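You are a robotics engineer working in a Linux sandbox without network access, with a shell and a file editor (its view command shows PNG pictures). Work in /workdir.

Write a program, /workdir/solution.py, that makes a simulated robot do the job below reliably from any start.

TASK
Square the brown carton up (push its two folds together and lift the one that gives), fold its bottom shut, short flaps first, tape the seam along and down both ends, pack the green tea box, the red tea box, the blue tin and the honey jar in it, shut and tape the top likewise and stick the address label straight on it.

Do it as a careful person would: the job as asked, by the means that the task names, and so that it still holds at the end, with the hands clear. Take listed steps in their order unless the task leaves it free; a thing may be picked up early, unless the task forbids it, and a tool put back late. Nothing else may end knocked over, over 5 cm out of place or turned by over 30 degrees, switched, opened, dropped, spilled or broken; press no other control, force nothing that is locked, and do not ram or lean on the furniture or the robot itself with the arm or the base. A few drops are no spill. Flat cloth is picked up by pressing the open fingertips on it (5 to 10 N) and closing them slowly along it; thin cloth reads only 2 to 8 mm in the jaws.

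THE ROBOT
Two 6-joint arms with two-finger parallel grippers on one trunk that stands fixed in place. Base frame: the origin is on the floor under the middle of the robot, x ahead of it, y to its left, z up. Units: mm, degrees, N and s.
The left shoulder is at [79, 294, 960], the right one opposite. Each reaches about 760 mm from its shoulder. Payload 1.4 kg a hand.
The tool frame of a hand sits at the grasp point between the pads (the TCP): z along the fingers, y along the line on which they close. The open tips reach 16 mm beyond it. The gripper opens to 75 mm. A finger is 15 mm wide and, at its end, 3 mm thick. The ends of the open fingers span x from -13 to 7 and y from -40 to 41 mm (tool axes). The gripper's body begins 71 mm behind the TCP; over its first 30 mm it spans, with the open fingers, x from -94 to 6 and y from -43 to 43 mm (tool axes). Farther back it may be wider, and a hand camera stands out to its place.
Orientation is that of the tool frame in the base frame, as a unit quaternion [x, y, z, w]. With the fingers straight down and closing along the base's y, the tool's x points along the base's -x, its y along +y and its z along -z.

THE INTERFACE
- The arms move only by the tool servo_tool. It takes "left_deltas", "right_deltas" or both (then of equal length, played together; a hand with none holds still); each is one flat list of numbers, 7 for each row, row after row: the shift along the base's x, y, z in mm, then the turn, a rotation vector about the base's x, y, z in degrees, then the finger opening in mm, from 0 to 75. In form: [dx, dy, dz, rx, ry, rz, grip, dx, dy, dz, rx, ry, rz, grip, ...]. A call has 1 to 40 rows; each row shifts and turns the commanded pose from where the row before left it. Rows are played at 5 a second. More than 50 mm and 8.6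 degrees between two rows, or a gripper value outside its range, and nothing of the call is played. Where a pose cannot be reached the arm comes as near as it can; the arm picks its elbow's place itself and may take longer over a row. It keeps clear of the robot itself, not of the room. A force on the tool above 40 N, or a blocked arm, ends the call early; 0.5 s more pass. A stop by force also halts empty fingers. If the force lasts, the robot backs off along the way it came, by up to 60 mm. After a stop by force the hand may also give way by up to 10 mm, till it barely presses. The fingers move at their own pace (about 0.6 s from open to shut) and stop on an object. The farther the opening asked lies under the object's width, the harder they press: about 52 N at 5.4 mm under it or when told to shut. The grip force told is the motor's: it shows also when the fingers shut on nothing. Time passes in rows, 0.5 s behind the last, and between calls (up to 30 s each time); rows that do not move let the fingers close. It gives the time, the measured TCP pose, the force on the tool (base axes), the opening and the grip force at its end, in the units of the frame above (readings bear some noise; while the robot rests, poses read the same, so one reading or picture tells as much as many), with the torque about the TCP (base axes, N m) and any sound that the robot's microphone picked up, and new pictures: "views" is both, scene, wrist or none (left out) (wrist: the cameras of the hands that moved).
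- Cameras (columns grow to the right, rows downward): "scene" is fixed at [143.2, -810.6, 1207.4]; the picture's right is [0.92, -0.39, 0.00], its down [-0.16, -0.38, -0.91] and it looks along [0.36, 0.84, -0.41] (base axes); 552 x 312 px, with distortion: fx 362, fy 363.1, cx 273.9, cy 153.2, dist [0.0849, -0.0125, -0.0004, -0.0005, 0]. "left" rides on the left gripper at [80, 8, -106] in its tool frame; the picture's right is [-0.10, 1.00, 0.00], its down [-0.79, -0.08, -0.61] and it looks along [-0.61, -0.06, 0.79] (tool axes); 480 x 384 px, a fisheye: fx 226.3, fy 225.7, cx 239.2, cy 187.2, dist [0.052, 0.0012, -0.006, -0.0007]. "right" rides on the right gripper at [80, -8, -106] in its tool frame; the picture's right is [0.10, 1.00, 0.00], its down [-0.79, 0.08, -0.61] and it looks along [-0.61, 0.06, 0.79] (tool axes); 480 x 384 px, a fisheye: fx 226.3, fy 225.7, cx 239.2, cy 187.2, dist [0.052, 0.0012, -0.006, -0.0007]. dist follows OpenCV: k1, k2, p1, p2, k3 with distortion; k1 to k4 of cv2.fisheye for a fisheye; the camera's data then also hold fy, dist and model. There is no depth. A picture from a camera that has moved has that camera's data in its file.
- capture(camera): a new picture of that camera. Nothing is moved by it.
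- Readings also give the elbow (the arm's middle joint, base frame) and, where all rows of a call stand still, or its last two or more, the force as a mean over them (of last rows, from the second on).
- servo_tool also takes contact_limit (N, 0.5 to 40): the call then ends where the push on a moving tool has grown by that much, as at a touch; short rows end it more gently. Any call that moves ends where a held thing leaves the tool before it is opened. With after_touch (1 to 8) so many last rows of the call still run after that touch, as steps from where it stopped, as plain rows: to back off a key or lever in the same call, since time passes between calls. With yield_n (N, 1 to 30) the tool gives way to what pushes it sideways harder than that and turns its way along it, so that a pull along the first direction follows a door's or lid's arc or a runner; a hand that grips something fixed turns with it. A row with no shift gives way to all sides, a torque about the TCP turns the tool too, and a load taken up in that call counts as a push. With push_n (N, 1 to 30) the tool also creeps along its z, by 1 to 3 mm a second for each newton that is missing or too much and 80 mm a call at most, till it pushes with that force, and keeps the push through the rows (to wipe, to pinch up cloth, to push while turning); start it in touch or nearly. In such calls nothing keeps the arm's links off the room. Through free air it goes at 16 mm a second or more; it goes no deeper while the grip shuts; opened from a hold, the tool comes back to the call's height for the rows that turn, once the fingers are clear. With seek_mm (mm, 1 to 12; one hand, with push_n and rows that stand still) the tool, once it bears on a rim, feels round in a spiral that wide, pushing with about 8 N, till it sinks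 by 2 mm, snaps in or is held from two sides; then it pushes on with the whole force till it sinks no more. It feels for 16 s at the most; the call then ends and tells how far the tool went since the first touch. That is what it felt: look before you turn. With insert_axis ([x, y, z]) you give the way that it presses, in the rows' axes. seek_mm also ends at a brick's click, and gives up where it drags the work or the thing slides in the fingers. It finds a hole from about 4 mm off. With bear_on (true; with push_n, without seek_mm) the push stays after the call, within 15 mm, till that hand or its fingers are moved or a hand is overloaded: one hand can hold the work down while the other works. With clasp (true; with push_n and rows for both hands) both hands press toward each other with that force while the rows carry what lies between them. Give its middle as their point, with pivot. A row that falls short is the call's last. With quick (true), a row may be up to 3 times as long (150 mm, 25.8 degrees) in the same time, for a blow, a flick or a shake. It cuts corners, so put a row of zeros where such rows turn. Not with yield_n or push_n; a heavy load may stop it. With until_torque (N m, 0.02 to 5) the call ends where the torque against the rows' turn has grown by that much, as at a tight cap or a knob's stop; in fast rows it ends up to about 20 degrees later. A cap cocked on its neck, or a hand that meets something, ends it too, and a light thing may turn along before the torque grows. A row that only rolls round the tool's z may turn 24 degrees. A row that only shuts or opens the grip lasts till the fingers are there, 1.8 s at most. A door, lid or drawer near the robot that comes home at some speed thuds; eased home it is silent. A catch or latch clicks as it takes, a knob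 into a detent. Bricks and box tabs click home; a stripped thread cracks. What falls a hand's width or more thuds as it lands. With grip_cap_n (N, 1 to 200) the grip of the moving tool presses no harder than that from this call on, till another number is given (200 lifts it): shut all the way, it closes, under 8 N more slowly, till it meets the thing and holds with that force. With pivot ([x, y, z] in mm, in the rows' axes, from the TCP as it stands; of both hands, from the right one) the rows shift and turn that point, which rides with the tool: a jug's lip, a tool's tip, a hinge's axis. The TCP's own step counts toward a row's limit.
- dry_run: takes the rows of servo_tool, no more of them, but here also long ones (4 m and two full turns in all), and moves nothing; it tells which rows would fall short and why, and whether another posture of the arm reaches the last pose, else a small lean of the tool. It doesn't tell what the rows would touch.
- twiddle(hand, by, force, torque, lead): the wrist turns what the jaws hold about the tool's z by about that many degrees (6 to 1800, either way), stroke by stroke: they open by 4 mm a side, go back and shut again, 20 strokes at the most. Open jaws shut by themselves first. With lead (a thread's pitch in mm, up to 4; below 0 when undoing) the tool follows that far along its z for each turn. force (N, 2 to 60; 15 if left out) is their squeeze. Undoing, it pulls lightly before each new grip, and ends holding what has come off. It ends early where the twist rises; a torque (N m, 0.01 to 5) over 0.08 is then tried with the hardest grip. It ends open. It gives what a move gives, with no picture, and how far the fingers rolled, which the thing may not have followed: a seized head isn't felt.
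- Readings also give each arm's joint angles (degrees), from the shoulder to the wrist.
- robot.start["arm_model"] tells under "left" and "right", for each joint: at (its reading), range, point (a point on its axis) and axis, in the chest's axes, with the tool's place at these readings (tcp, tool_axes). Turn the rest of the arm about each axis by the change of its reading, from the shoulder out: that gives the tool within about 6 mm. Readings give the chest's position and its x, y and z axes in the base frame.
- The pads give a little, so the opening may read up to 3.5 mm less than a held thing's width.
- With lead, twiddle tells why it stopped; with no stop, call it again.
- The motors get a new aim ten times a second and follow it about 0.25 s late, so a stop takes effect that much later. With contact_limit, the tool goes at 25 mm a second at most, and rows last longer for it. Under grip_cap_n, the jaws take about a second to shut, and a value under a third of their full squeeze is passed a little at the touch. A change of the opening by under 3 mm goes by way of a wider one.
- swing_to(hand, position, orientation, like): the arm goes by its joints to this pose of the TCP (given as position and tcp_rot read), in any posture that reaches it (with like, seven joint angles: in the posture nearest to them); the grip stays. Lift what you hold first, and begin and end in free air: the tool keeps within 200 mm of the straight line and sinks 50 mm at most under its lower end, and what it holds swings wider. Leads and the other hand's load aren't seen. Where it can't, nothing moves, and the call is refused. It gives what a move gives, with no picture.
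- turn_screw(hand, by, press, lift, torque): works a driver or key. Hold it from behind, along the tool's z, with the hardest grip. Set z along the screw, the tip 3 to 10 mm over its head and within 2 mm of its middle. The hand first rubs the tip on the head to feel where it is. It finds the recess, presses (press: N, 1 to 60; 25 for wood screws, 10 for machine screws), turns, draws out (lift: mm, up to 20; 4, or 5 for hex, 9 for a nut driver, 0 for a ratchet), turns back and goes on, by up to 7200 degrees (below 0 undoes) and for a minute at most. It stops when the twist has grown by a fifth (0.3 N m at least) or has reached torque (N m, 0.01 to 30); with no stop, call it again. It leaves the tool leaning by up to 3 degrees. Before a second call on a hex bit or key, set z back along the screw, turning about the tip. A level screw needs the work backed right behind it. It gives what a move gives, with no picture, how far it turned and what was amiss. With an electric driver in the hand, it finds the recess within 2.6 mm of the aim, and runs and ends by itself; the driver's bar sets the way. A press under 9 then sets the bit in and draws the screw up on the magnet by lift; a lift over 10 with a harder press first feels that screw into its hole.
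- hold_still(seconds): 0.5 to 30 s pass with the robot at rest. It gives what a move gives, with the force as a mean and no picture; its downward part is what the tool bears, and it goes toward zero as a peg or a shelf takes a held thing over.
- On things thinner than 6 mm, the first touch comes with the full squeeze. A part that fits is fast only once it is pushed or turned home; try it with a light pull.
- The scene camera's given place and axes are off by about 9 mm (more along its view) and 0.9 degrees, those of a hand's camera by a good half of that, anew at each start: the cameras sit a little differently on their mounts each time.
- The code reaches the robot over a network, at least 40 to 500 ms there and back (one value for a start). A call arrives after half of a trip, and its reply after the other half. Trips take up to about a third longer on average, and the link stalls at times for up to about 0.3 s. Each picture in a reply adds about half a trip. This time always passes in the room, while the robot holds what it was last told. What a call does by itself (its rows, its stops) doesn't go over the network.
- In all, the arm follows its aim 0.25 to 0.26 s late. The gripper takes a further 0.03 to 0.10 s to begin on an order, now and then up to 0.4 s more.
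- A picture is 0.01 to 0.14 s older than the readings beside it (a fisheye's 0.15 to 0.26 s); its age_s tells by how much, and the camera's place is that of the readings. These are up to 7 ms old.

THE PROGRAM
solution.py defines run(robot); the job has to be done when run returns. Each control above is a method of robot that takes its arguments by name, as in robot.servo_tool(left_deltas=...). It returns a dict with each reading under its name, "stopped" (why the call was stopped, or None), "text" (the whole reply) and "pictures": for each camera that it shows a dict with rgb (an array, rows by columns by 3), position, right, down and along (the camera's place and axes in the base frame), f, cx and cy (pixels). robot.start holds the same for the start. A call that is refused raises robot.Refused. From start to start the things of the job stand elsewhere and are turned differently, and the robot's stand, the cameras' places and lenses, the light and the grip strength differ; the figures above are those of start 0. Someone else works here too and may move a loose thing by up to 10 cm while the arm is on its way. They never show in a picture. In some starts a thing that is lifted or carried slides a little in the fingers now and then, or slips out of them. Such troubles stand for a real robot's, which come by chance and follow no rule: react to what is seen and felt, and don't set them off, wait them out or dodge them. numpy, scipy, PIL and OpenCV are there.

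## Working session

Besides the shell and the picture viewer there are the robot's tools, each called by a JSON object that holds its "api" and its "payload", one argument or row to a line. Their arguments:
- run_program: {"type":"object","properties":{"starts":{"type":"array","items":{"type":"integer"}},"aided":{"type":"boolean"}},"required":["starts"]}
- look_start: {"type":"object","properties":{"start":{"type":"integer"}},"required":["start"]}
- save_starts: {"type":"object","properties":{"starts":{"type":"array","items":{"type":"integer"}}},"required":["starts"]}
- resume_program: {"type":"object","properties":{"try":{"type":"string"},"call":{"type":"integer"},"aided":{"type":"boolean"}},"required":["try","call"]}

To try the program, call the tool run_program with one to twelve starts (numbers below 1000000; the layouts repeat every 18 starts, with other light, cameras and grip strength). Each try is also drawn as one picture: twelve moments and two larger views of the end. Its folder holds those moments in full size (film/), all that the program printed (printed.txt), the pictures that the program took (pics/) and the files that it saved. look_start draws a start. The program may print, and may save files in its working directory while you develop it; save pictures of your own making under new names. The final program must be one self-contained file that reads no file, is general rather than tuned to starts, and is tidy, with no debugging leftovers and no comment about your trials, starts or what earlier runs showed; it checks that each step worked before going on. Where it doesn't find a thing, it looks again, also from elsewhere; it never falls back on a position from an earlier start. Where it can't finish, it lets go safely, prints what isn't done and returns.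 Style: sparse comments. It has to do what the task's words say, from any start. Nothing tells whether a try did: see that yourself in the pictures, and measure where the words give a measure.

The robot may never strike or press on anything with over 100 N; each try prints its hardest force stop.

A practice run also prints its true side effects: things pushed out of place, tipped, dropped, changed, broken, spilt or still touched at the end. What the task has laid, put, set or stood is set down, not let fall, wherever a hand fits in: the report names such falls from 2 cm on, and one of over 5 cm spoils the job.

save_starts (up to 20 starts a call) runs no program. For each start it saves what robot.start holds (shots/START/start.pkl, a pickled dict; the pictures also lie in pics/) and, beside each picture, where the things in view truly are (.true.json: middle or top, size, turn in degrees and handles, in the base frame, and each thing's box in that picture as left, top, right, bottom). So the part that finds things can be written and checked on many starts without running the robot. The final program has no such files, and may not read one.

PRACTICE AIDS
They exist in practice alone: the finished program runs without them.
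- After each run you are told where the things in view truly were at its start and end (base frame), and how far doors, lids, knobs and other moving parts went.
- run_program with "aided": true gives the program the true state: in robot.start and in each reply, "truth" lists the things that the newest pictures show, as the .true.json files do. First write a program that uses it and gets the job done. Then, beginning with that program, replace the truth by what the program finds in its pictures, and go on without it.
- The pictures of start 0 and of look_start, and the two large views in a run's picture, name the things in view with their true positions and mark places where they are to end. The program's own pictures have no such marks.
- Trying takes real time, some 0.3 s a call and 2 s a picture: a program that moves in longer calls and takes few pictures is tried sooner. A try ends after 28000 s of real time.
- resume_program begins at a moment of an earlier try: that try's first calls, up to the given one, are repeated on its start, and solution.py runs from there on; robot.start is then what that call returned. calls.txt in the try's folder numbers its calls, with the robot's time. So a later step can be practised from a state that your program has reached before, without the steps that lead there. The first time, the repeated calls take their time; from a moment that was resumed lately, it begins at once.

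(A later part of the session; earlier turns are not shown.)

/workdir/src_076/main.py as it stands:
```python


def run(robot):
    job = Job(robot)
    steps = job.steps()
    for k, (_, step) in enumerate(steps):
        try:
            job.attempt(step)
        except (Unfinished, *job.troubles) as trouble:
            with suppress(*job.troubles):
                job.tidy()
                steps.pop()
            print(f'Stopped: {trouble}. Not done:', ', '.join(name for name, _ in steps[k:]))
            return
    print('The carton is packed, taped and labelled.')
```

```bash
cd /workdir && cp solution.py final_079.py && cp -r src src_079 && cmp solution.py runs/079_start224/solution.py && echo same; ls runs | tail -14; grep -c swing runs/079_*/calls.txt; wc -l solution.py src/*
```

```text
same
076_start223
078_start220
079_start224
079_start225
079_start226
079_start227
079_start228
079_start229
079_start230
079_start231
079_start232
079_start233
079_start234
079_start235
runs/079_start224/calls.txt:0
runs/079_start225/calls.txt:30
runs/079_start226/calls.txt:0
runs/079_start227/calls.txt:0
runs/079_start228/calls.txt:0
runs/079_start229/calls.txt:0
runs/079_start230/calls.txt:0
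runs/079_start231/calls.txt:0
runs/079_start232/calls.txt:0
runs/079_start233/calls.txt:2
runs/079_start234/calls.txt:0
runs/079_start235/calls.txt:0
  2316 solution.py
   124 src/body.py
   276 src/cam.py
   436 src/carton.py
   123 src/dev.py
   229 src/find.py
    70 src/job.py
   118 src/kin.py
    14 src/main.py
   233 src/pack.py
   279 src/rig.py
   169 src/rig0.py
   199 src/shape.py
   360 src/tape.py
  4946 total
```

```bash
cd /workdir && cat chk.py; python3 chk.py 79 224 226 227 228 229 230; cp v/a.png v/a1.png; python3 chk.py 79 231 232 233 234 235; cp v/a.png v/a2.png
```

```text
import sys,glob,json,re
from lib import *
def crop(p,target,half=170,size=250):
    c=json.load(open(p[:-3]+'json')); im=np.array(Image.open(p).convert('RGB'))
    R=np.column_stack([c['right'],c['down'],c['along']]); e=np.array(c['position'])
    z=unit(target-e); x=unit(np.cross(z,Z)); y=np.cross(z,x); d=np.linalg.norm(target-e)
    u=np.linspace(-half,half,size); D=(z*d+u[None,:,None]*x+u[:,None,None]*y)@R
    th=np.arctan2(np.hypot(D[...,0],D[...,1]),D[...,2]); k=c['dist']; r=th*(1+k[0]*th**2+k[1]*th**4+k[2]*th**6+k[3]*th**8)/np.hypot(D[...,0],D[...,1])
    o=cv2.remap(im,np.float32(c['cx']+c['f']*r*D[...,0]),np.float32(c['cy']+c['fy']*r*D[...,1]),cv2.INTER_CUBIC)
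    return (255*(o/255.)**.7).astype(np.uint8)
def aim(p,z=800):
    c=json.load(open(p[:-3]+'json')); R=np.column_stack([c['right'],c['down'],c['along']]); d=R@np.array([0,-.36,1]); e=np.array(c['position']); return e+d*(z-e[2])/d[2]
run=int(sys.argv[1]); ims=[]
for s in sys.argv[2:]:
    P=sorted(glob.glob(rundir((run,int(s)))+'/pics/*.png'),key=lambda p:int(p.split('/')[-1].split('_')[0]))[31:]
    C=[json.load(open(p[:-3]+'json')) for p in P]
    I=[i for i in range(2,len(P)-2) if 'left' in P[i] and 'right' in P[i+1] and 'right' in P[i-1] and 'right' in P[i-2] and int(P[i].split('/')[-1].split('_')[0])-int(P[i-1].split('/')[-1].split('_')[0])>40]
    b,t=I[0],I[-1]
    def goods(p):
        a=crop(p,aim(p),110).astype(float); g=((a[...,1]>1.2*a[...,0])&(a[...,1]>1.15*a[...,2])).sum(); r=((a[...,0]>1.7*a[...,1])&(a[...,2]>.8*a[...,1])).sum(); return min(g,r)
    num=lambda i:int(P[i].split('/')[-1].split('_')[0])
    J=[i for i in range(b+4,t-1) if num(i+1)-num(i)>30]
    g=J[-2] if len(J)>1 else J[-1]
    g=max((g,g-1),key=lambda i:goods(P[i]))
    l=max(i for i in range(len(P)-2) if 'left' in P[i] and 'left' in P[i-1] and i>t+3 and i<t+8)+2
    print(s,[num(i) for i in (b,g,t,l)])
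    ims+=[crop(P[i],aim(P[i],z),h,230) for i,z,h in ((b,830,130),(b+1,830,130),(g,800,130),(t,800,130),(t+1,800,130),(l,845,140))]
tile(ims,6)
224 [330, 549, 715, 756]
226 [329, 558, 756, 798]
227 [344, 556, 731, 772]
228 [343, 520, 712, 750]
229 [324, 564, 753, 792]
230 [328, 519, 701, 742]
231 [353, 530, 690, 732]
232 [324, 486, 748, 787]
233 [367, 531, 808, 847]
234 [332, 549, 738, 779]
235 [316, 503, 695, 738]
```

View /workdir/v/a1.png

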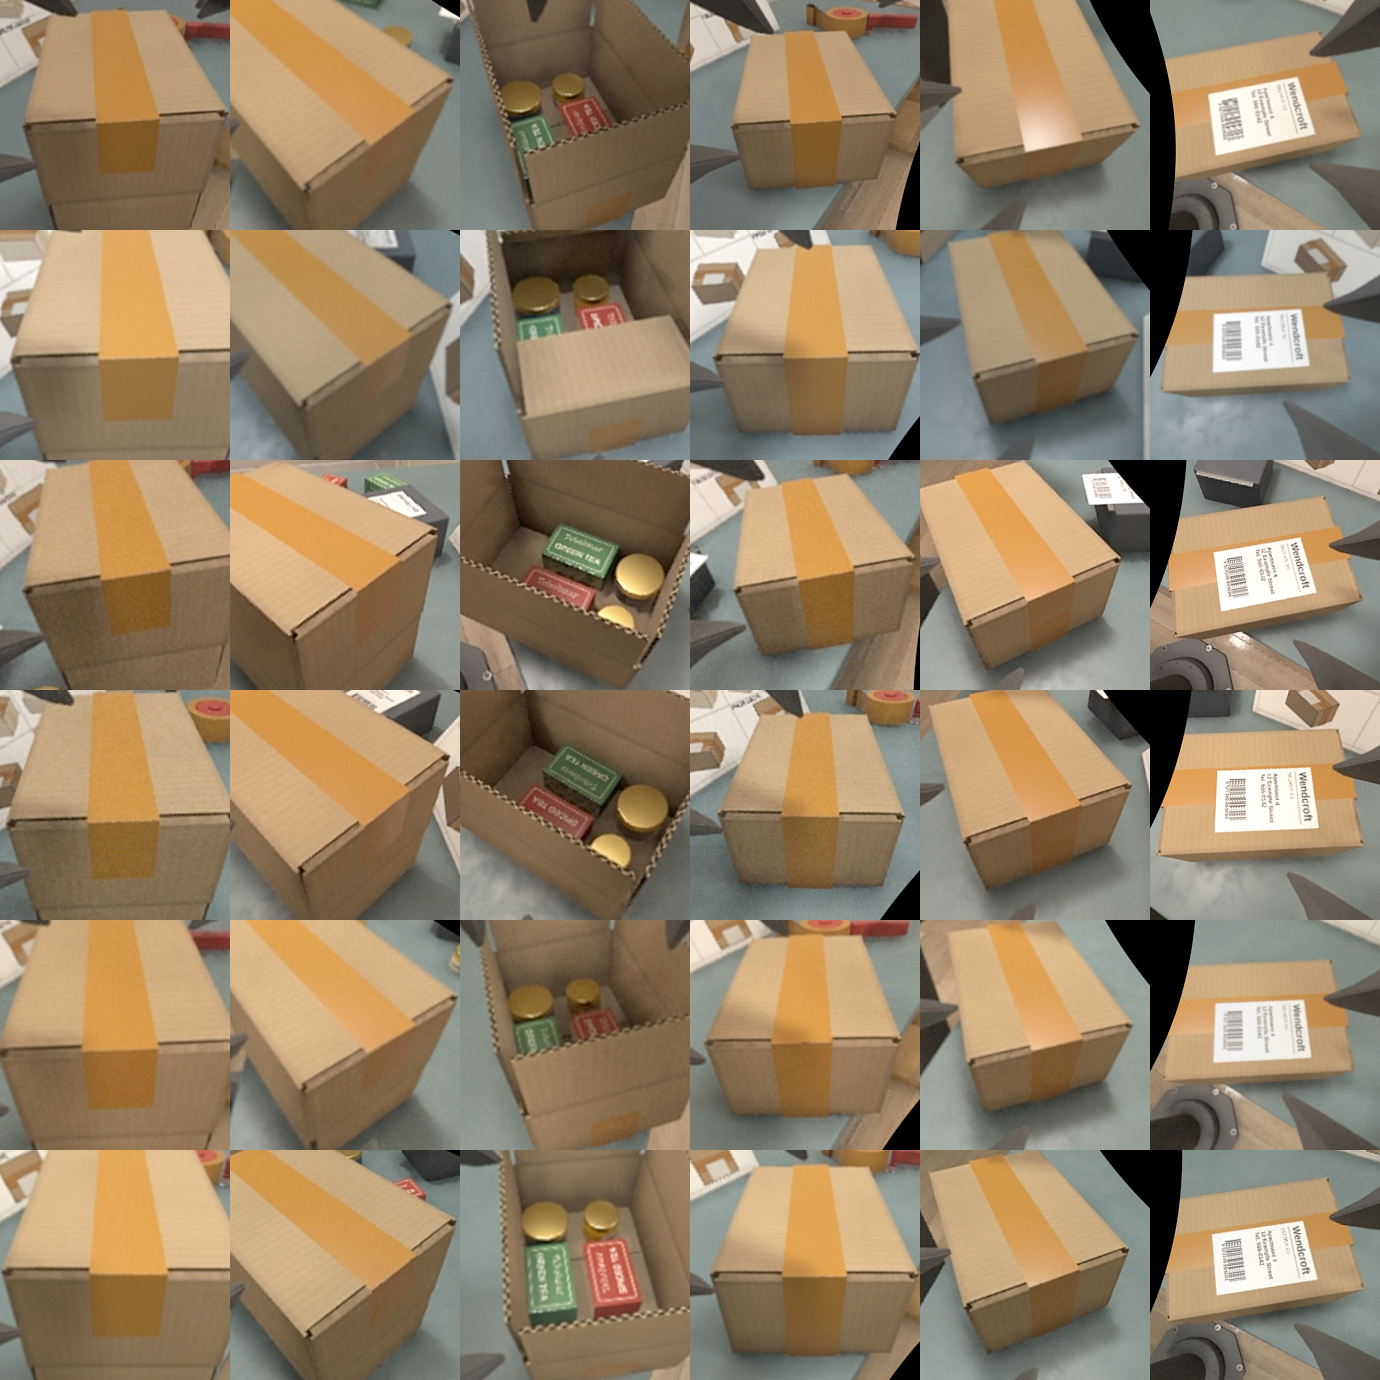

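View /workdir/v/a2.png

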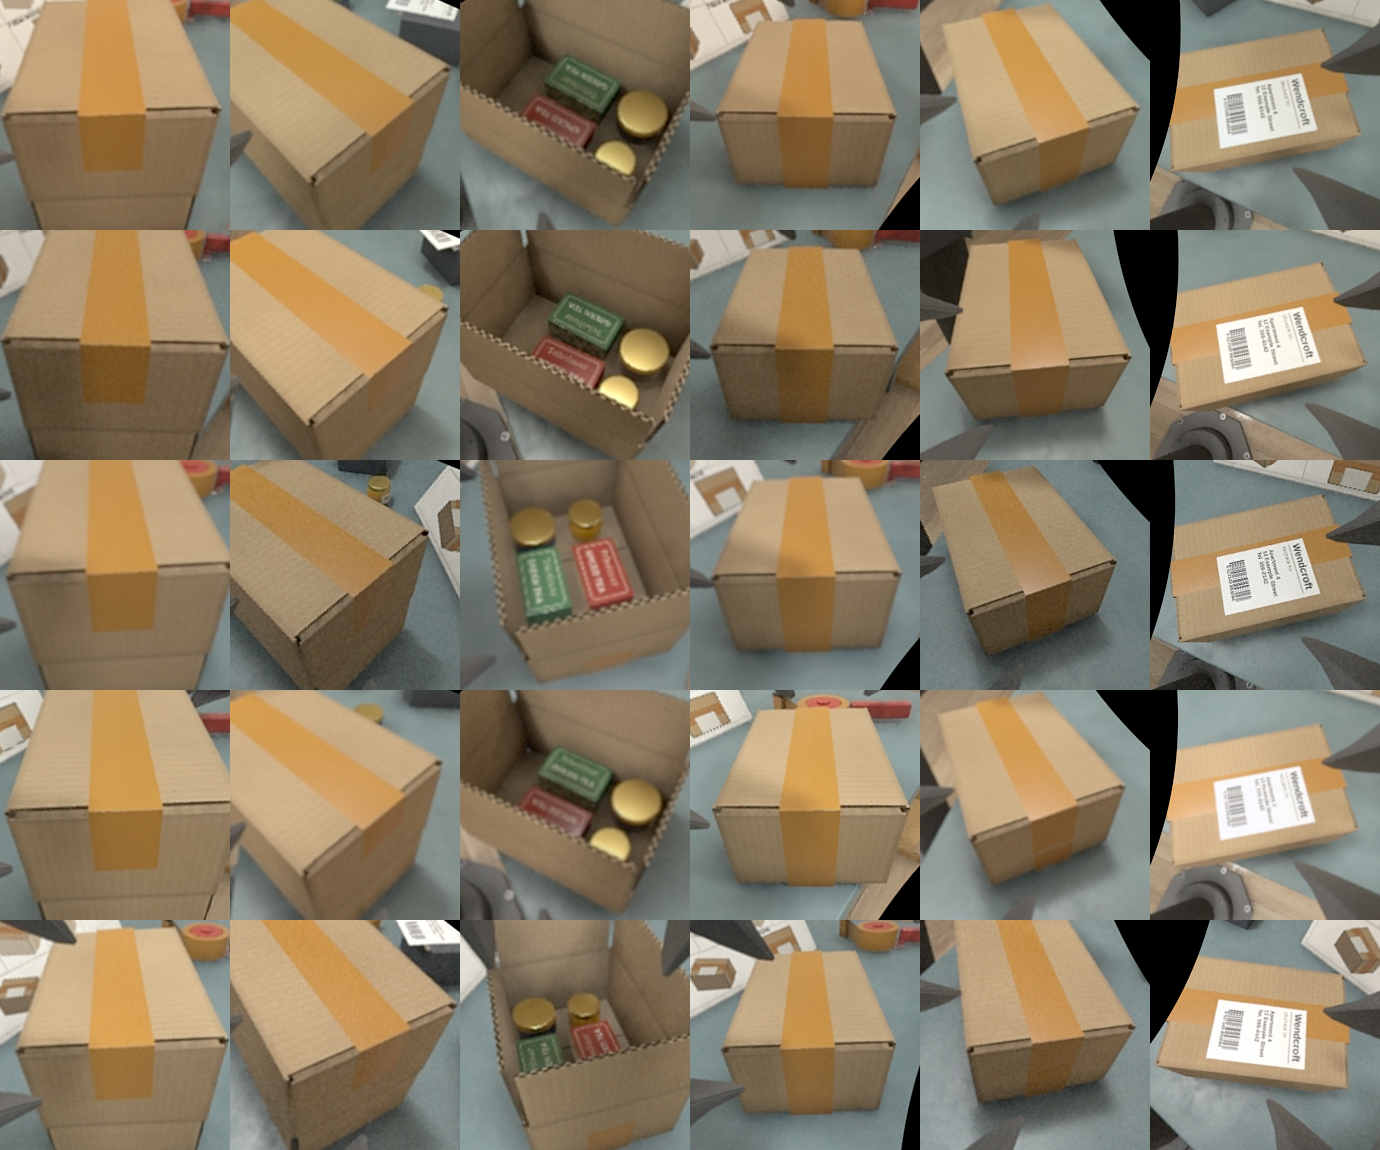

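```bash
cd /workdir; grep -n -B3 -A3 swing runs/079_start233/calls.txt | cut -c1-200; ls runs/079_start233/pics | sed -n 28,200p | tr '\n' ' '; echo; cat runs/079_start233/printed.txt; grep -n swing runs/079_start225/calls.txt | cut -c1-150; ls runs/079_start225/pics | sed -n 28,200p | tr '\n' ' '
```

```text
608-608 1421.8 s servo_tool
609-609 1424.1 s servo_tool
610-610 1428.7 s servo_tool
611:611 1429.4 s swing_to
612:612 1430.2 s swing_to
613-613 1431.0 s servo_tool
614-614 1432.4 s servo_tool
615-615 1433.1 s servo_tool
022_left.png 024_left.json 024_left.png 025_left.json 025_left.png 027_left.json 027_left.png 028_left.json 028_left.png 033_right.json 033_right.png 035_right.json 035_right.png 038_right.json 038_right.png 039_right.json 039_right.png 041_right.json 041_right.png 042_right.json 042_right.png 044_right.json 044_right.png 046_right.json 046_right.png 048_right.json 048_right.png 049_right.json 049_right.png 051_right.json 051_right.png 053_right.json 053_right.png 054_right.json 054_right.png 070_right.json 070_right.png 073_left.json 073_left.png 114_left.json 114_left.png 116_right.json 116_right.png 131_left.json 131_left.png 134_right.json 134_right.png 153_right.json 153_right.png 156_left.json 156_left.png 197_right.json 197_right.png 199_left.json 199_left.png 239_left.json 239_left.png 241_right.json 241_right.png 264_left.json 264_left.png 267_right.json 267_right.png 269_right.json 269_right.png 271_right.json 271_right.png 284_right.json 284_right.png 286_right.json 286_right.png 300_right.json 300_right.png 311_right.json 311_right.png 367_left.json 367_left.png 369_right.json 369_right.png 371_right.json 371_right.png 373_left.json 373_left.png 388_right.json 388_right.png 391_left.json 391_left.png 405_left.json 405_left.png 407_right.json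 407_right.png 413_right.json 413_right.png 430_right.json 430_right.png 432_left.json 432_left.png 438_left.json 438_left.png 457_right.json 457_right.png 476_right.json 476_right.png 478_left.json 478_left.png 483_right.json 483_right.png 503_right.json 503_right.png 505_left.json 505_left.png 511_right.json 511_right.png 529_right.json 529_right.png 531_left.json 531_left.png 571_right.json 571_right.png 574_left.json 574_left.png 611_left.json 611_left.png 613_right.json 613_right.png 637_left.json 637_left.png 639_right.json 639_right.png 641_right.json 641_right.png 643_right.json 643_right.png 656_right.json 656_right.png 680_right.json 680_right.png 682_left.json 682_left.png 684_right.json 684_right.png 686_right.json 686_right.png 688_right.json 688_right.png 690_right.json 690_right.png 701_right.json 701_right.png 703_right.json 703_right.png 716_right.json 716_right.png 718_right.json 718_right.png 730_right.json 730_right.png 732_right.json 732_right.png 745_right.json 745_right.png 756_right.json 756_right.png 808_left.json 808_left.png 810_right.json 810_right.png 812_left.json 812_left.png 814_right.json 814_right.png 817_left.json 817_left.png 
The carton is packed, taped and labelled.
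316:316 914.4 s swing_to
318:318 916.8 s swing_to
322:322 921.8 s swing_to
324:324 924.2 s swing_to
327:327 931.2 s swing_to
329:329 933.5 s swing_to
331:331 935.8 s swing_to
335:335 940.8 s swing_to
337:337 943.6 s swing_to
340:340 951.2 s swing_to
341:341 952.2 s swing_to
343:343 954.6 s swing_to
345:345 957.0 s swing_to
349:349 962.0 s swing_to
359:359 1003.8 s swing_to
360:360 1004.8 s swing_to
362:362 1006.8 s swing_to
363:363 1007.9 s swing_to
365:365 1009.9 s swing_to
366:366 1010.9 s swing_to
370:370 1015.5 s swing_to
371:371 1016.6 s swing_to
400:400 1117.0 s swing_to
401:401 1118.0 s swing_to
403:403 1120.0 s swing_to
404:404 1121.1 s swing_to
406:406 1123.2 s swing_to
407:407 1124.2 s swing_to
411:411 1129.0 s swing_to
412:412 1130.0 s swing_to
024_left.png 025_left.json 025_left.png 027_left.json 027_left.png 028_left.json 028_left.png 030_left.json 030_left.png 034_right.json 034_right.png 037_right.json 037_right.png 040_right.json 040_right.png 041_right.json 041_right.png 043_right.json 043_right.png 045_right.json 045_right.png 046_right.json 046_right.png 048_right.json 048_right.png 050_right.json 050_right.png 051_right.json 051_right.png 053_right.json 053_right.png 055_right.json 055_right.png 056_right.json 056_right.png 075_right.json 075_right.png 077_left.json 077_left.png 120_left.json 120_left.png 123_right.json 123_right.png 141_left.json 141_left.png 143_right.json 143_right.png 162_left.json 162_left.png 165_right.json 165_right.png 210_right.json 210_right.png 212_left.json 212_left.png 251_left.json 251_left.png 253_right.json 253_right.png 255_right.json 255_right.png 257_right.json 257_right.png 270_right.json 270_right.png 281_right.json 281_right.png 334_left.json 334_left.png 336_right.json 336_right.png 338_right.json 338_right.png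 341_left.json 341_left.png 356_right.json 356_right.png 358_left.json 358_left.png 417_right.json 417_right.png 419_left.json 419_left.png 441_right.json 441_right.png 443_left.json 443_left.png 460_right.json 460_right.png 462_left.json 462_left.png 483_right.json 483_right.png 485_right.json 485_right.png 
```

View /workdir/runs/079_start225/film.png

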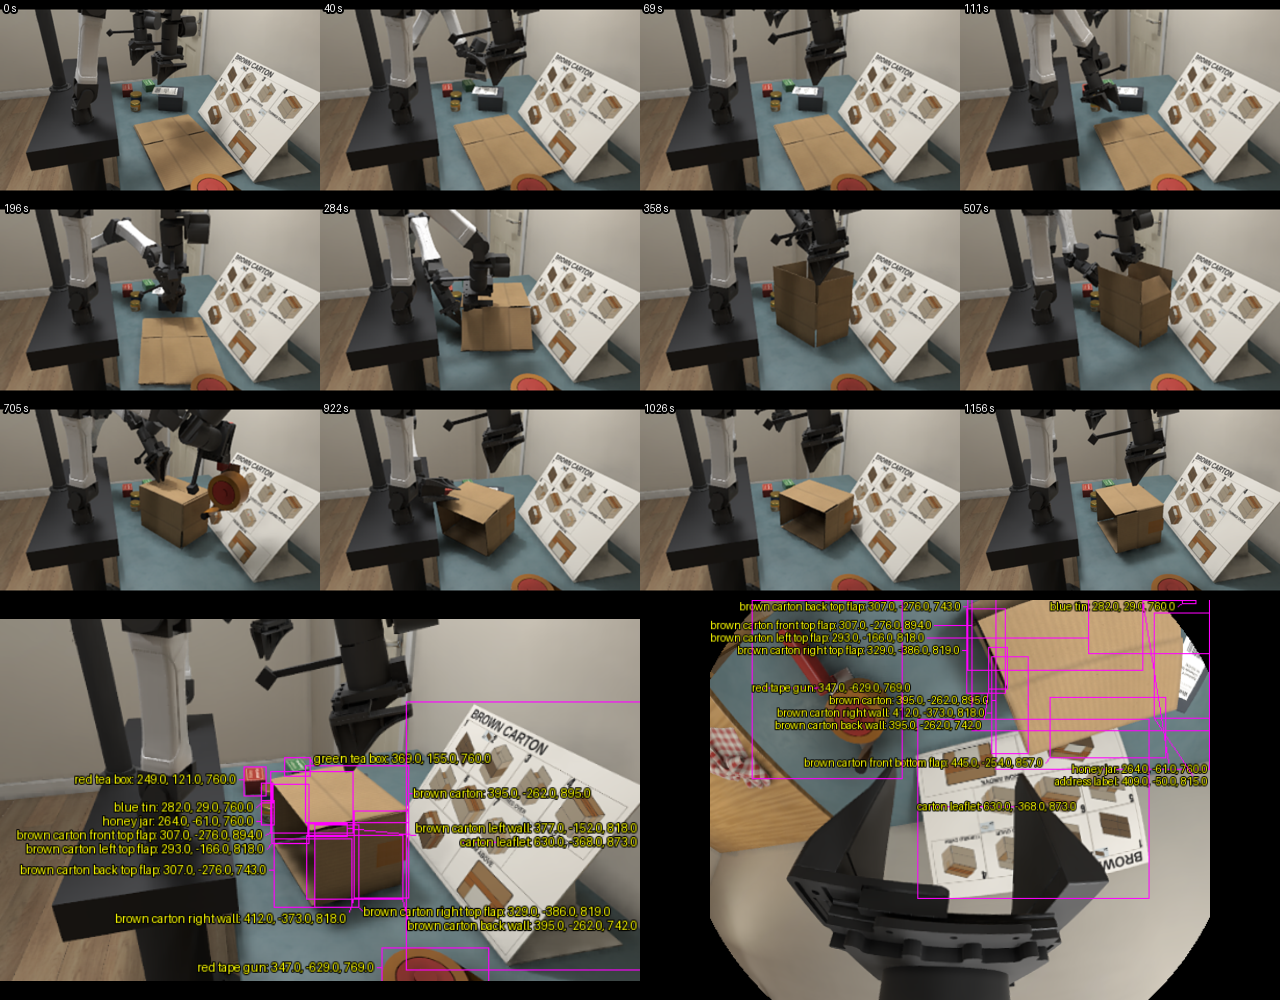

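```bash
cd /workdir && cat src/job.py src/main.py; grep -n "def " src/carton.py src/rig.py
```

```text
class Job(Packer):
    """Takes the steps in order and tries again what goes wrong."""

    @property
    def troubles(self):
        return Failed, self.robot.Refused

    @property
    def wielding(self):
        return self.rest is not None and 'tape gun' not in self.things

    def upend(self):
        if self.carton.roll:
            self.roll()

    def turn_over(self):
        if not self.carton.closed:
            if not self.carton.roll:
                self.roll()
            self.things['carton'] = self.carton.reversed()
        self.upend()
        self.align(True)

    def tidy(self):
        if self.load or self.wielding:
            self.let_go()
        super().tidy()

    def steps(self):
        return ([('find the things', self.survey), ('square the carton', self.square), ('stand it on end', self.upend),
                 ('shut the bottom', self.shut), ('tape the bottom', self.seal), ('turn the carton over', self.turn_over)]
                + [(f'pack the {name}', lambda name=name: self.stow(name)) for name in GOODS]
                + [('shut the top', self.shut), ('tape the top', self.seal), ('stick the label on', self.label),
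                   ('put the tape gun back', self.tidy)])

    def let_go(self):
        """Frees both hands, puts down what they hold and takes the arms clear."""
        if self.load:
            self.put_back()
        for h in HANDS:
            with suppress(*self.troubles):
                self.move(12.0, **{h: self.q[h]})
            if self.grip[h] == 0.0 and self.now[h + '_opening'] > 1.0 and not self.arm[h].weight:
                self.jaws(h, min(75.0, self.now[h + '_opening'] + 22.0), grip_cap_n=200.0)
            with suppress(*self.troubles):
                self.withdraw(h, back=35.0)
        with suppress(*self.troubles):
            self.move(12.0, left=lifted(self.tool('left'), 50.0))
        with suppress(*self.troubles):
            self.park('left')
        if self.wielding:
            self.leave_gun()
        self.park('right', 'left')

    def attempt(self, step):
        for tries_left in (3, 2, 1, 0):
            try:
                if tries_left < 3 and self.edge is not None:
                    self.reinspect()
                return step()
            except self.troubles:
                self.trouble(sys.exc_info()[1])
                for _ in range(3):
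                    with suppress(*self.troubles):
                        self.let_go()
                        break
                if not tries_left or self.load or self.wielding:
                    raise


def run(robot):
    job, undone = Job(robot), []
    for name, step in job.steps():
        if undone and step != job.tidy:
            undone.append(name)
            continue
        try:
            job.attempt(step)
        except (Unfinished, *job.troubles) as trouble:
            print(f'Could not {name}: {trouble}.')
            undone.append(name)
    print(f'Not done: {", ".join(undone)}.' if undone else 'The carton is packed, taped and labelled.')
src/carton.py:3:def tips(attitudes, point=TIP):
src/carton.py:7:def best(plans, enough=-np.inf):
src/carton.py:17:def lifted(T, height):
src/carton.py:35:def ground(carton):
src/carton.py:40:def on_fold(skew):
src/carton.py:47:def on_flap(carton, k, angle, off=0.0, aside=0.0):
src/carton.py:58:    def inspect(self, *guesses, flaps=3.0):
src/carton.py:64:    def spot(self, wish, shapes, foot, probes=(), sway=(120.0, 120.0, 25.0)):
src/carton.py:84:    def clasp(self, stages, frame, force, choices, grips, liking):
src/carton.py:94:        def aims(h, k, off=0.0, push=0.0):
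src/carton.py:97:        def deed():
src/carton.py:110:    def stages(self, place, lift):
src/carton.py:116:    def slides(self, place):
src/carton.py:119:            def frame(h, carton, off, v=v):
src/carton.py:125:    def carries(self, place, lift):
src/carton.py:128:            def frame(h, carton, off, driver=driver):
src/carton.py:134:    def lead(self, stages, dwell=0, **flaps):
src/carton.py:136:        def frame(h, carton, off=0.0):
src/carton.py:146:        def deed():
src/carton.py:165:    def brushing(self, stages):
src/carton.py:170:    def make_room(self):
src/carton.py:180:    def pin(self, stance, strip):
src/carton.py:183:        def aims(y, z, force=0.0):
src/carton.py:186:        def press(y, z, stretch):
src/carton.py:210:    def erect(self):
src/carton.py:223:        def fold(skew):
src/carton.py:245:    def square(self):
src/carton.py:254:    def bench(self, carton, low=False):
src/carton.py:262:    def roll(self):
src/carton.py:277:    def bring(self, goal):
src/carton.py:283:    def align(self, low):
src/carton.py:295:    def splay(self):
src/carton.py:303:    def fold_pair(self, last, seconds, **flaps):
src/carton.py:313:        def aims(h, t, force=0.0, off=0.0):
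src/carton.py:335:    def brace(self):
src/carton.py:342:    def tuck(self, k, last, aside=0.0, swept=(), rival=None, brace=None):
src/carton.py:346:        def press(angle, force, off=0.0):
src/carton.py:350:        def go(*steps):
src/carton.py:353:        def let_go():
src/carton.py:371:    def twisting(self, k, rival):
src/carton.py:382:    def twist(self, k):
src/carton.py:401:    def shut(self):
src/carton.py:432:    def reinspect(self):
src/rig.py:19:def other(hand):
src/rig.py:23:def short(value, wanted):
src/rig.py:27:def strain(margin):
src/rig.py:31:def squeeze(room):
src/rig.py:35:def stride(hand, a, b):
src/rig.py:44:    def __init__(self, rig, hand, grip, cost, G, spin=np.zeros(3)):
src/rig.py:48:    def __call__(self, frame, force=(0, 0, 0), share=0.0, back=0.0):
src/rig.py:52:    def shapes(self, marks):
src/rig.py:56:    def lag(self, frame):
src/rig.py:61:    def lack(self, frame, *ways):
src/rig.py:66:    def approach(self, far, near=None):
src/rig.py:74:    def __init__(self, robot):
src/rig.py:85:    def take(self, reply):
src/rig.py:89:    def boxes(self, *without):
src/rig.py:92:    def tool(self, h):
src/rig.py:95:    def shape(self, h, q=None):
src/rig.py:98:    def reach(self, h, T, force=(0, 0, 0), point=(0, 0, 0)):
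src/rig.py:111:    def move(self, step=20.0, grip=None, rest=0, **options):
src/rig.py:133:    def play(self, rows, options):
src/rig.py:152:    def relax(self, h):
src/rig.py:159:    def wait(self, seconds):
src/rig.py:162:    def jaws(self, h, grip, **options):
src/rig.py:166:    def pinches(self, h):
src/rig.py:169:    def holds(self, h):
src/rig.py:172:    def withdraw(self, *hands, back=30.0):
src/rig.py:176:    def settle(self, rounds=2, **goals):
src/rig.py:190:    def route(self, h, goal, grip):
src/rig.py:196:        def fault(nodes, spacing):
src/rig.py:221:    def travel(self, h, goal, grip=None, **options):
src/rig.py:231:    def stance(self, h, marks, grip, choices=POINTING, liking=lambda R: 0.0, rivals=None, swing=False, without=('carton',)):
src/rig.py:238:        def costs(G, spin, keep):
src/rig.py:268:    def vantage(self, h, target, distance=280.0, towards=Z):
```

```bash
cd /workdir; sed -n 56,168p src/carton.py; sed -n 252,294p src/carton.py; sed -n 430,436p src/carton.py
```

```text
    bound, jammed = (), False

    def inspect(self, *guesses, flaps=3.0):
        spread = [12.0, 12.0, 2.0, 5.0, 4.0] + [flaps] * 4 + [2.0] * 4
        self.review([*(guesses or [self.carton]), *self.bound], HANDS, spread, 0.55, 380.0)
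        self.bound = ()
        return self.carton

    def spot(self, wish, shapes, foot, probes=(), sway=(120.0, 120.0, 25.0)):
        """An x, y and heading near those wished that leaves the shapes clear, the foot on the table and the
        probes of (hand, tool poses to choose from, opening, force) within reach; all are given for x, y and heading 0."""
        P = np.vstack([at(T, prism.rim[::2]) for shape in shapes for T, prism in shape.parts()])
        boxes, best = self.boxes(shapes[0].name, 'table'), wish
        for scale in (1.2, 0.3, 0.08):
            tried = best + grid(*[np.linspace(-scale, scale, n) for n in (9, 9, 7)]) * sway
            M = pose(tried * [1, 1, 0], turn(Z, tried[:, 2]))
            put = lambda points: points @ np.swapaxes(M[:, :3, :3], 1, 2) + M[:, None, :3, 3]
            cost = (((tried - wish) / sway) ** 2).sum(1) + squeeze((put(foot)[..., 0].min(1) - self.edge - 8.0) / 12.0)
            cost += sum(squeeze(gaps(put(P), [b]).min(1) / 15.0) for b in boxes)
            for h, T, grip, force in probes:
                arm = self.arm[h]
                q, margin = arm.solve(M[:, None] @ T)
                aimed = q + arm.give(q, M[:, None, :3, :3] @ force, TIP)
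                room = np.minimum(arm.clearance(q, grip, boxes), arm.leeway(aimed, grip))
                cost += (strain(margin) + squeeze(room)).min(1)
            best = tried[cost.argmin()]
        return best

    def clasp(self, stages, frame, force, choices, grips, liking):
        """Plans pressing the carton between both hands through the stages; gives the cost and the deed."""
        stances = {}
        for h in HANDS:
            marks = [(frame(h, c, 0.0), SIDE[h] * force * c.T[:3, 0], c.boxes() + [TOP]) for c in stages]
            for k in (0, -1):
                marks[k] = frame(h, stages[k], 18.0), 0 * Z, marks[k][2]
            stances[h] = self.stance(h, marks, grips[h], choices[h], lambda R: liking(h, R), swing=not grips[h],
                                     without=('carton', 'table'))

        def aims(h, k, off=0.0, push=0.0):
            return stances[h](frame(h, stages[k], off), SIDE[h] * push * stages[k].T[:3, 0], k / last)

        def deed():
            for h in HANDS:
                stances[h].approach(aims(h, 0, 22.0), aims(h, 0, 13.0))
            self.move(4.0, **{h: [aims(h, 0, 9.0), aims(h, 0), aims(h, 0, push=force)] for h in HANDS})
            self.bound = [stages[-1]]
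            self.move(10.0, **{h: [aims(h, k, push=force) for k in range(1, len(stages))] for h in HANDS})
            self.move(6.0, **{h: [aims(h, last, off) for off in (0.0, 9.0, 22.0)] for h in HANDS})
            self.things['carton'], self.bound = stages[-1], [stages[0]]
            self.inspect()

        last = len(stages) - 1
        return sum(s.cost for s in stances.values()) + self.brushing(stages[2:-2]), deed

    def stages(self, place, lift):
        stages = [self.carton.placed(*p) for p in np.linspace(self.carton.place, place, 5)[[0, *range(5), 4]]]
        for stage in stages[1:-1]:
            stage.state[2] += lift
        return stages

    def slides(self, place):
        """Ways of sliding the flat carton by its two folds."""
        for v in (-100, -50, 0, 50):
            def frame(h, carton, off, v=v):
                risen = carton.state[2] - self.carton.placed(*place).state[2]
                return ground(carton) @ pose([75 - SIDE[h] * (189 + min(off, 9.0)), v, 2 * max(off, 9.0) - 18 + risen])
            yield self.clasp(self.stages(place, 6.0), frame, 3.0, dict.fromkeys(HANDS, POINTING), dict.fromkeys(HANDS, 0),
                             lambda h, R: 3 * (1 + R[:, 2, 2]) + 0.5 * np.abs(R[:, 0, 0]) + abs(v) / 500)

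    def carries(self, place, lift):
        """Ways of carrying the carton by its end walls; one hand's spread fingers roll it."""
        for driver in HANDS:
            def frame(h, carton, off, driver=driver):
                T = carton.T @ pose([-SIDE[h] * (116.5 + off), 0, 12 if carton.closed else -12])
                return T if h == driver else pose(T[:3, 3], turn(Z, carton.state[3]))
            yield self.clasp(self.stages(place, lift), frame, 4.5, {h: FORKS[h] if h == driver else POINTING for h in HANDS},
                             {h: 70 * (h == driver) for h in HANDS}, lambda h, R: 1 - SIDE[h] * R[:, 0, 2])

    def lead(self, stages, dwell=0, **flaps):
        """Plans leading the carton through the stages by a flap in each named hand; gives the cost and the deed."""
        def frame(h, carton, off=0.0):
            return carton.T @ carton.hinge(flaps[h]) @ pose(65 * Z, turn(X, min(0.0, 75.0 - carton.roll))) @ pose(off * Z)

        stances, rivals, ends = {}, [self.shape('right', PARK)], (stages[0], stages[-1])
        for h, k in flaps.items():
            marks = [(frame(h, c, 32.0 * (c in ends)), 0 * Z, c.boxes()) for c in stages]
            choices = BITES[np.abs(BITES[:, 0, 3]) < (WIDTH, LENGTH)[k % 2] / 2 - 20]
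            stances[h] = self.stance(h, marks, 32, choices, lambda R: 0.4 * (1 + R[:, 2, 2]), rivals=rivals)
            rivals = stances[h].shapes(marks)

        def deed():
            self.park(*set(HANDS) - set(flaps))
            for h, stance in stances.items():
                stance.approach(stance(frame(h, stages[0], 36.0)))
            self.move(8.0, **{h: stance(frame(h, stages[0])) for h, stance in stances.items()})
            self.move(4.0, 0.0, 3, **{h: stance(blend(*[frame(h, c) for c in stages[:2]], 0.4)) for h, stance in stances.items()})
            self.bound = [stages[-1]]
            for legs, rest in ((stages[1:2], 0), (stages[2:5], dwell), (stages[5:], 0)):
                if not all(map(self.pinches, flaps)):
                    raise Failed('a flap is not in the hand')
                self.move(9.0, rest=rest, **{h: [stance(frame(h, c)) for c in legs] for h, stance in stances.items()})
            self.show('lead %.1f' % self.now['left_opening'], [])
            self.move(grip=26.0, rest=2, **{h: self.aim[h] for h in flaps})
            self.move(10.0, **{h: stance(frame(h, stages[-1], 40.0)) for h, stance in stances.items()})
            self.things['carton'], self.bound = stages[-1], [stages[0]]
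            self.reinspect()

        return sum(s.cost for s in stances.values()) + self.brushing(stages[2:-2]), deed

    def brushing(self, stages):
        """The cost of a thing's coming near others on its way."""
        P = np.vstack([at(T, prism.rim) for stage in stages for T, prism in stage.parts()])
        return squeeze(gaps(P, self.boxes(stages[0].name, 'table')).min() / 10.0)
        raise Failed('the carton does not stay square')

    def bench(self, carton, low=False):
        """Where the carton is to stand: in line with the left arm, but turned from the stand for low work near it."""
        wish = goal = BENCH
        for _ in range(2):
            goal = self.spot(wish, [carton.placed(0, 0, 0, carton.roll)], FOOT, sway=(60.0, 90.0, 8.0))
            wish = [*BENCH[:2], heading(goal[:2] - [60, 300]) - low * np.clip(0.3 * (BENCH[0] + 5.0 - goal[0]), 0.0, 16.0)]
        return goal

    def roll(self):
        """Rolls the carton a quarter turn away about its length, as far toward its bench as is easy."""
        before, roll = self.carton.place[:3], self.carton.roll - 90.0
        shapes = [self.carton.placed(0, 0, 0, a) for a in (roll, roll + 45.0)]
        bench, plans = self.bench(shapes[0], self.carton.closed) + [0.0, 0.0, 0.3 * roll], []
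        for share in (1.0, 0.5, 0.0):
            goal = [*self.spot(before + share * (bench - before), shapes[:1 + bool(roll)], FOOT), roll]
            ways = [self.lead(self.stages(goal, lift), left=BACK) for lift in (18.0, 40.0) if not roll]
            if self.carton.state[5:].max() > 80.0 and all(cost > 1.5 for cost, _ in ways + plans if not roll):
                ways += self.carries(goal, 18.0)
            plans += [(cost + 1.5 * (1 - share), deed) for cost, deed in ways]
        best(plans)()
        if self.carton.roll != roll:
            raise Failed('the carton did not roll over')

    def bring(self, goal):
        """Moves the standing carton, by a long flap or, if these are half shut, by its end walls."""
        leads = (self.lead(self.stages([*goal, 0.0], 8.0), **{h: k}) for h in HANDS for k in (BACK, FRONT))
        gaping = self.carton.state[[5 + BACK, 5 + FRONT]].sum() < 86.0
        best(leads if gaping else self.carries([*goal, 0.0], 12.0), 1.5)()

    def align(self, low):
        """Brings the standing carton to its bench, with both hands if it has also gone out of square."""
        for _ in range(3):
            goal = self.bench(self.carton, low)
            if abs(self.carton.state[SKEW] - 90.5) > 4.0 and not self.carton.closed:
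                stages = self.stages([*goal, 0.0], 8.0)
                for stage, skew in zip(stages[3:], (92.0, 100.0, 92.0, 91.0)):
                    stage.state[SKEW] = skew
                best(self.lead(stages, left=BACK, right=k) for k in (RIGHT, FRONT))()
            elif np.abs((goal - self.carton.place[:3]) * [1, 1, 3]).max() > 16.0:
                self.bring(goal)

            raise Failed('the flaps do not stay folded')

    def reinspect(self):
        """Looks at the carton when its walls or flaps may have sprung back."""
        carton = self.carton
        guesses = [carton] + [carton.sheared(a) for a in (SKEWS if carton.roll else (68, 80, 91)) if carton.state[5:].max() < 45.0]
        return self.inspect(*guesses, carton.folded({k: min(48.0, carton.state[5 + k]) for k in (FRONT, BACK)}), flaps=8.0)
```

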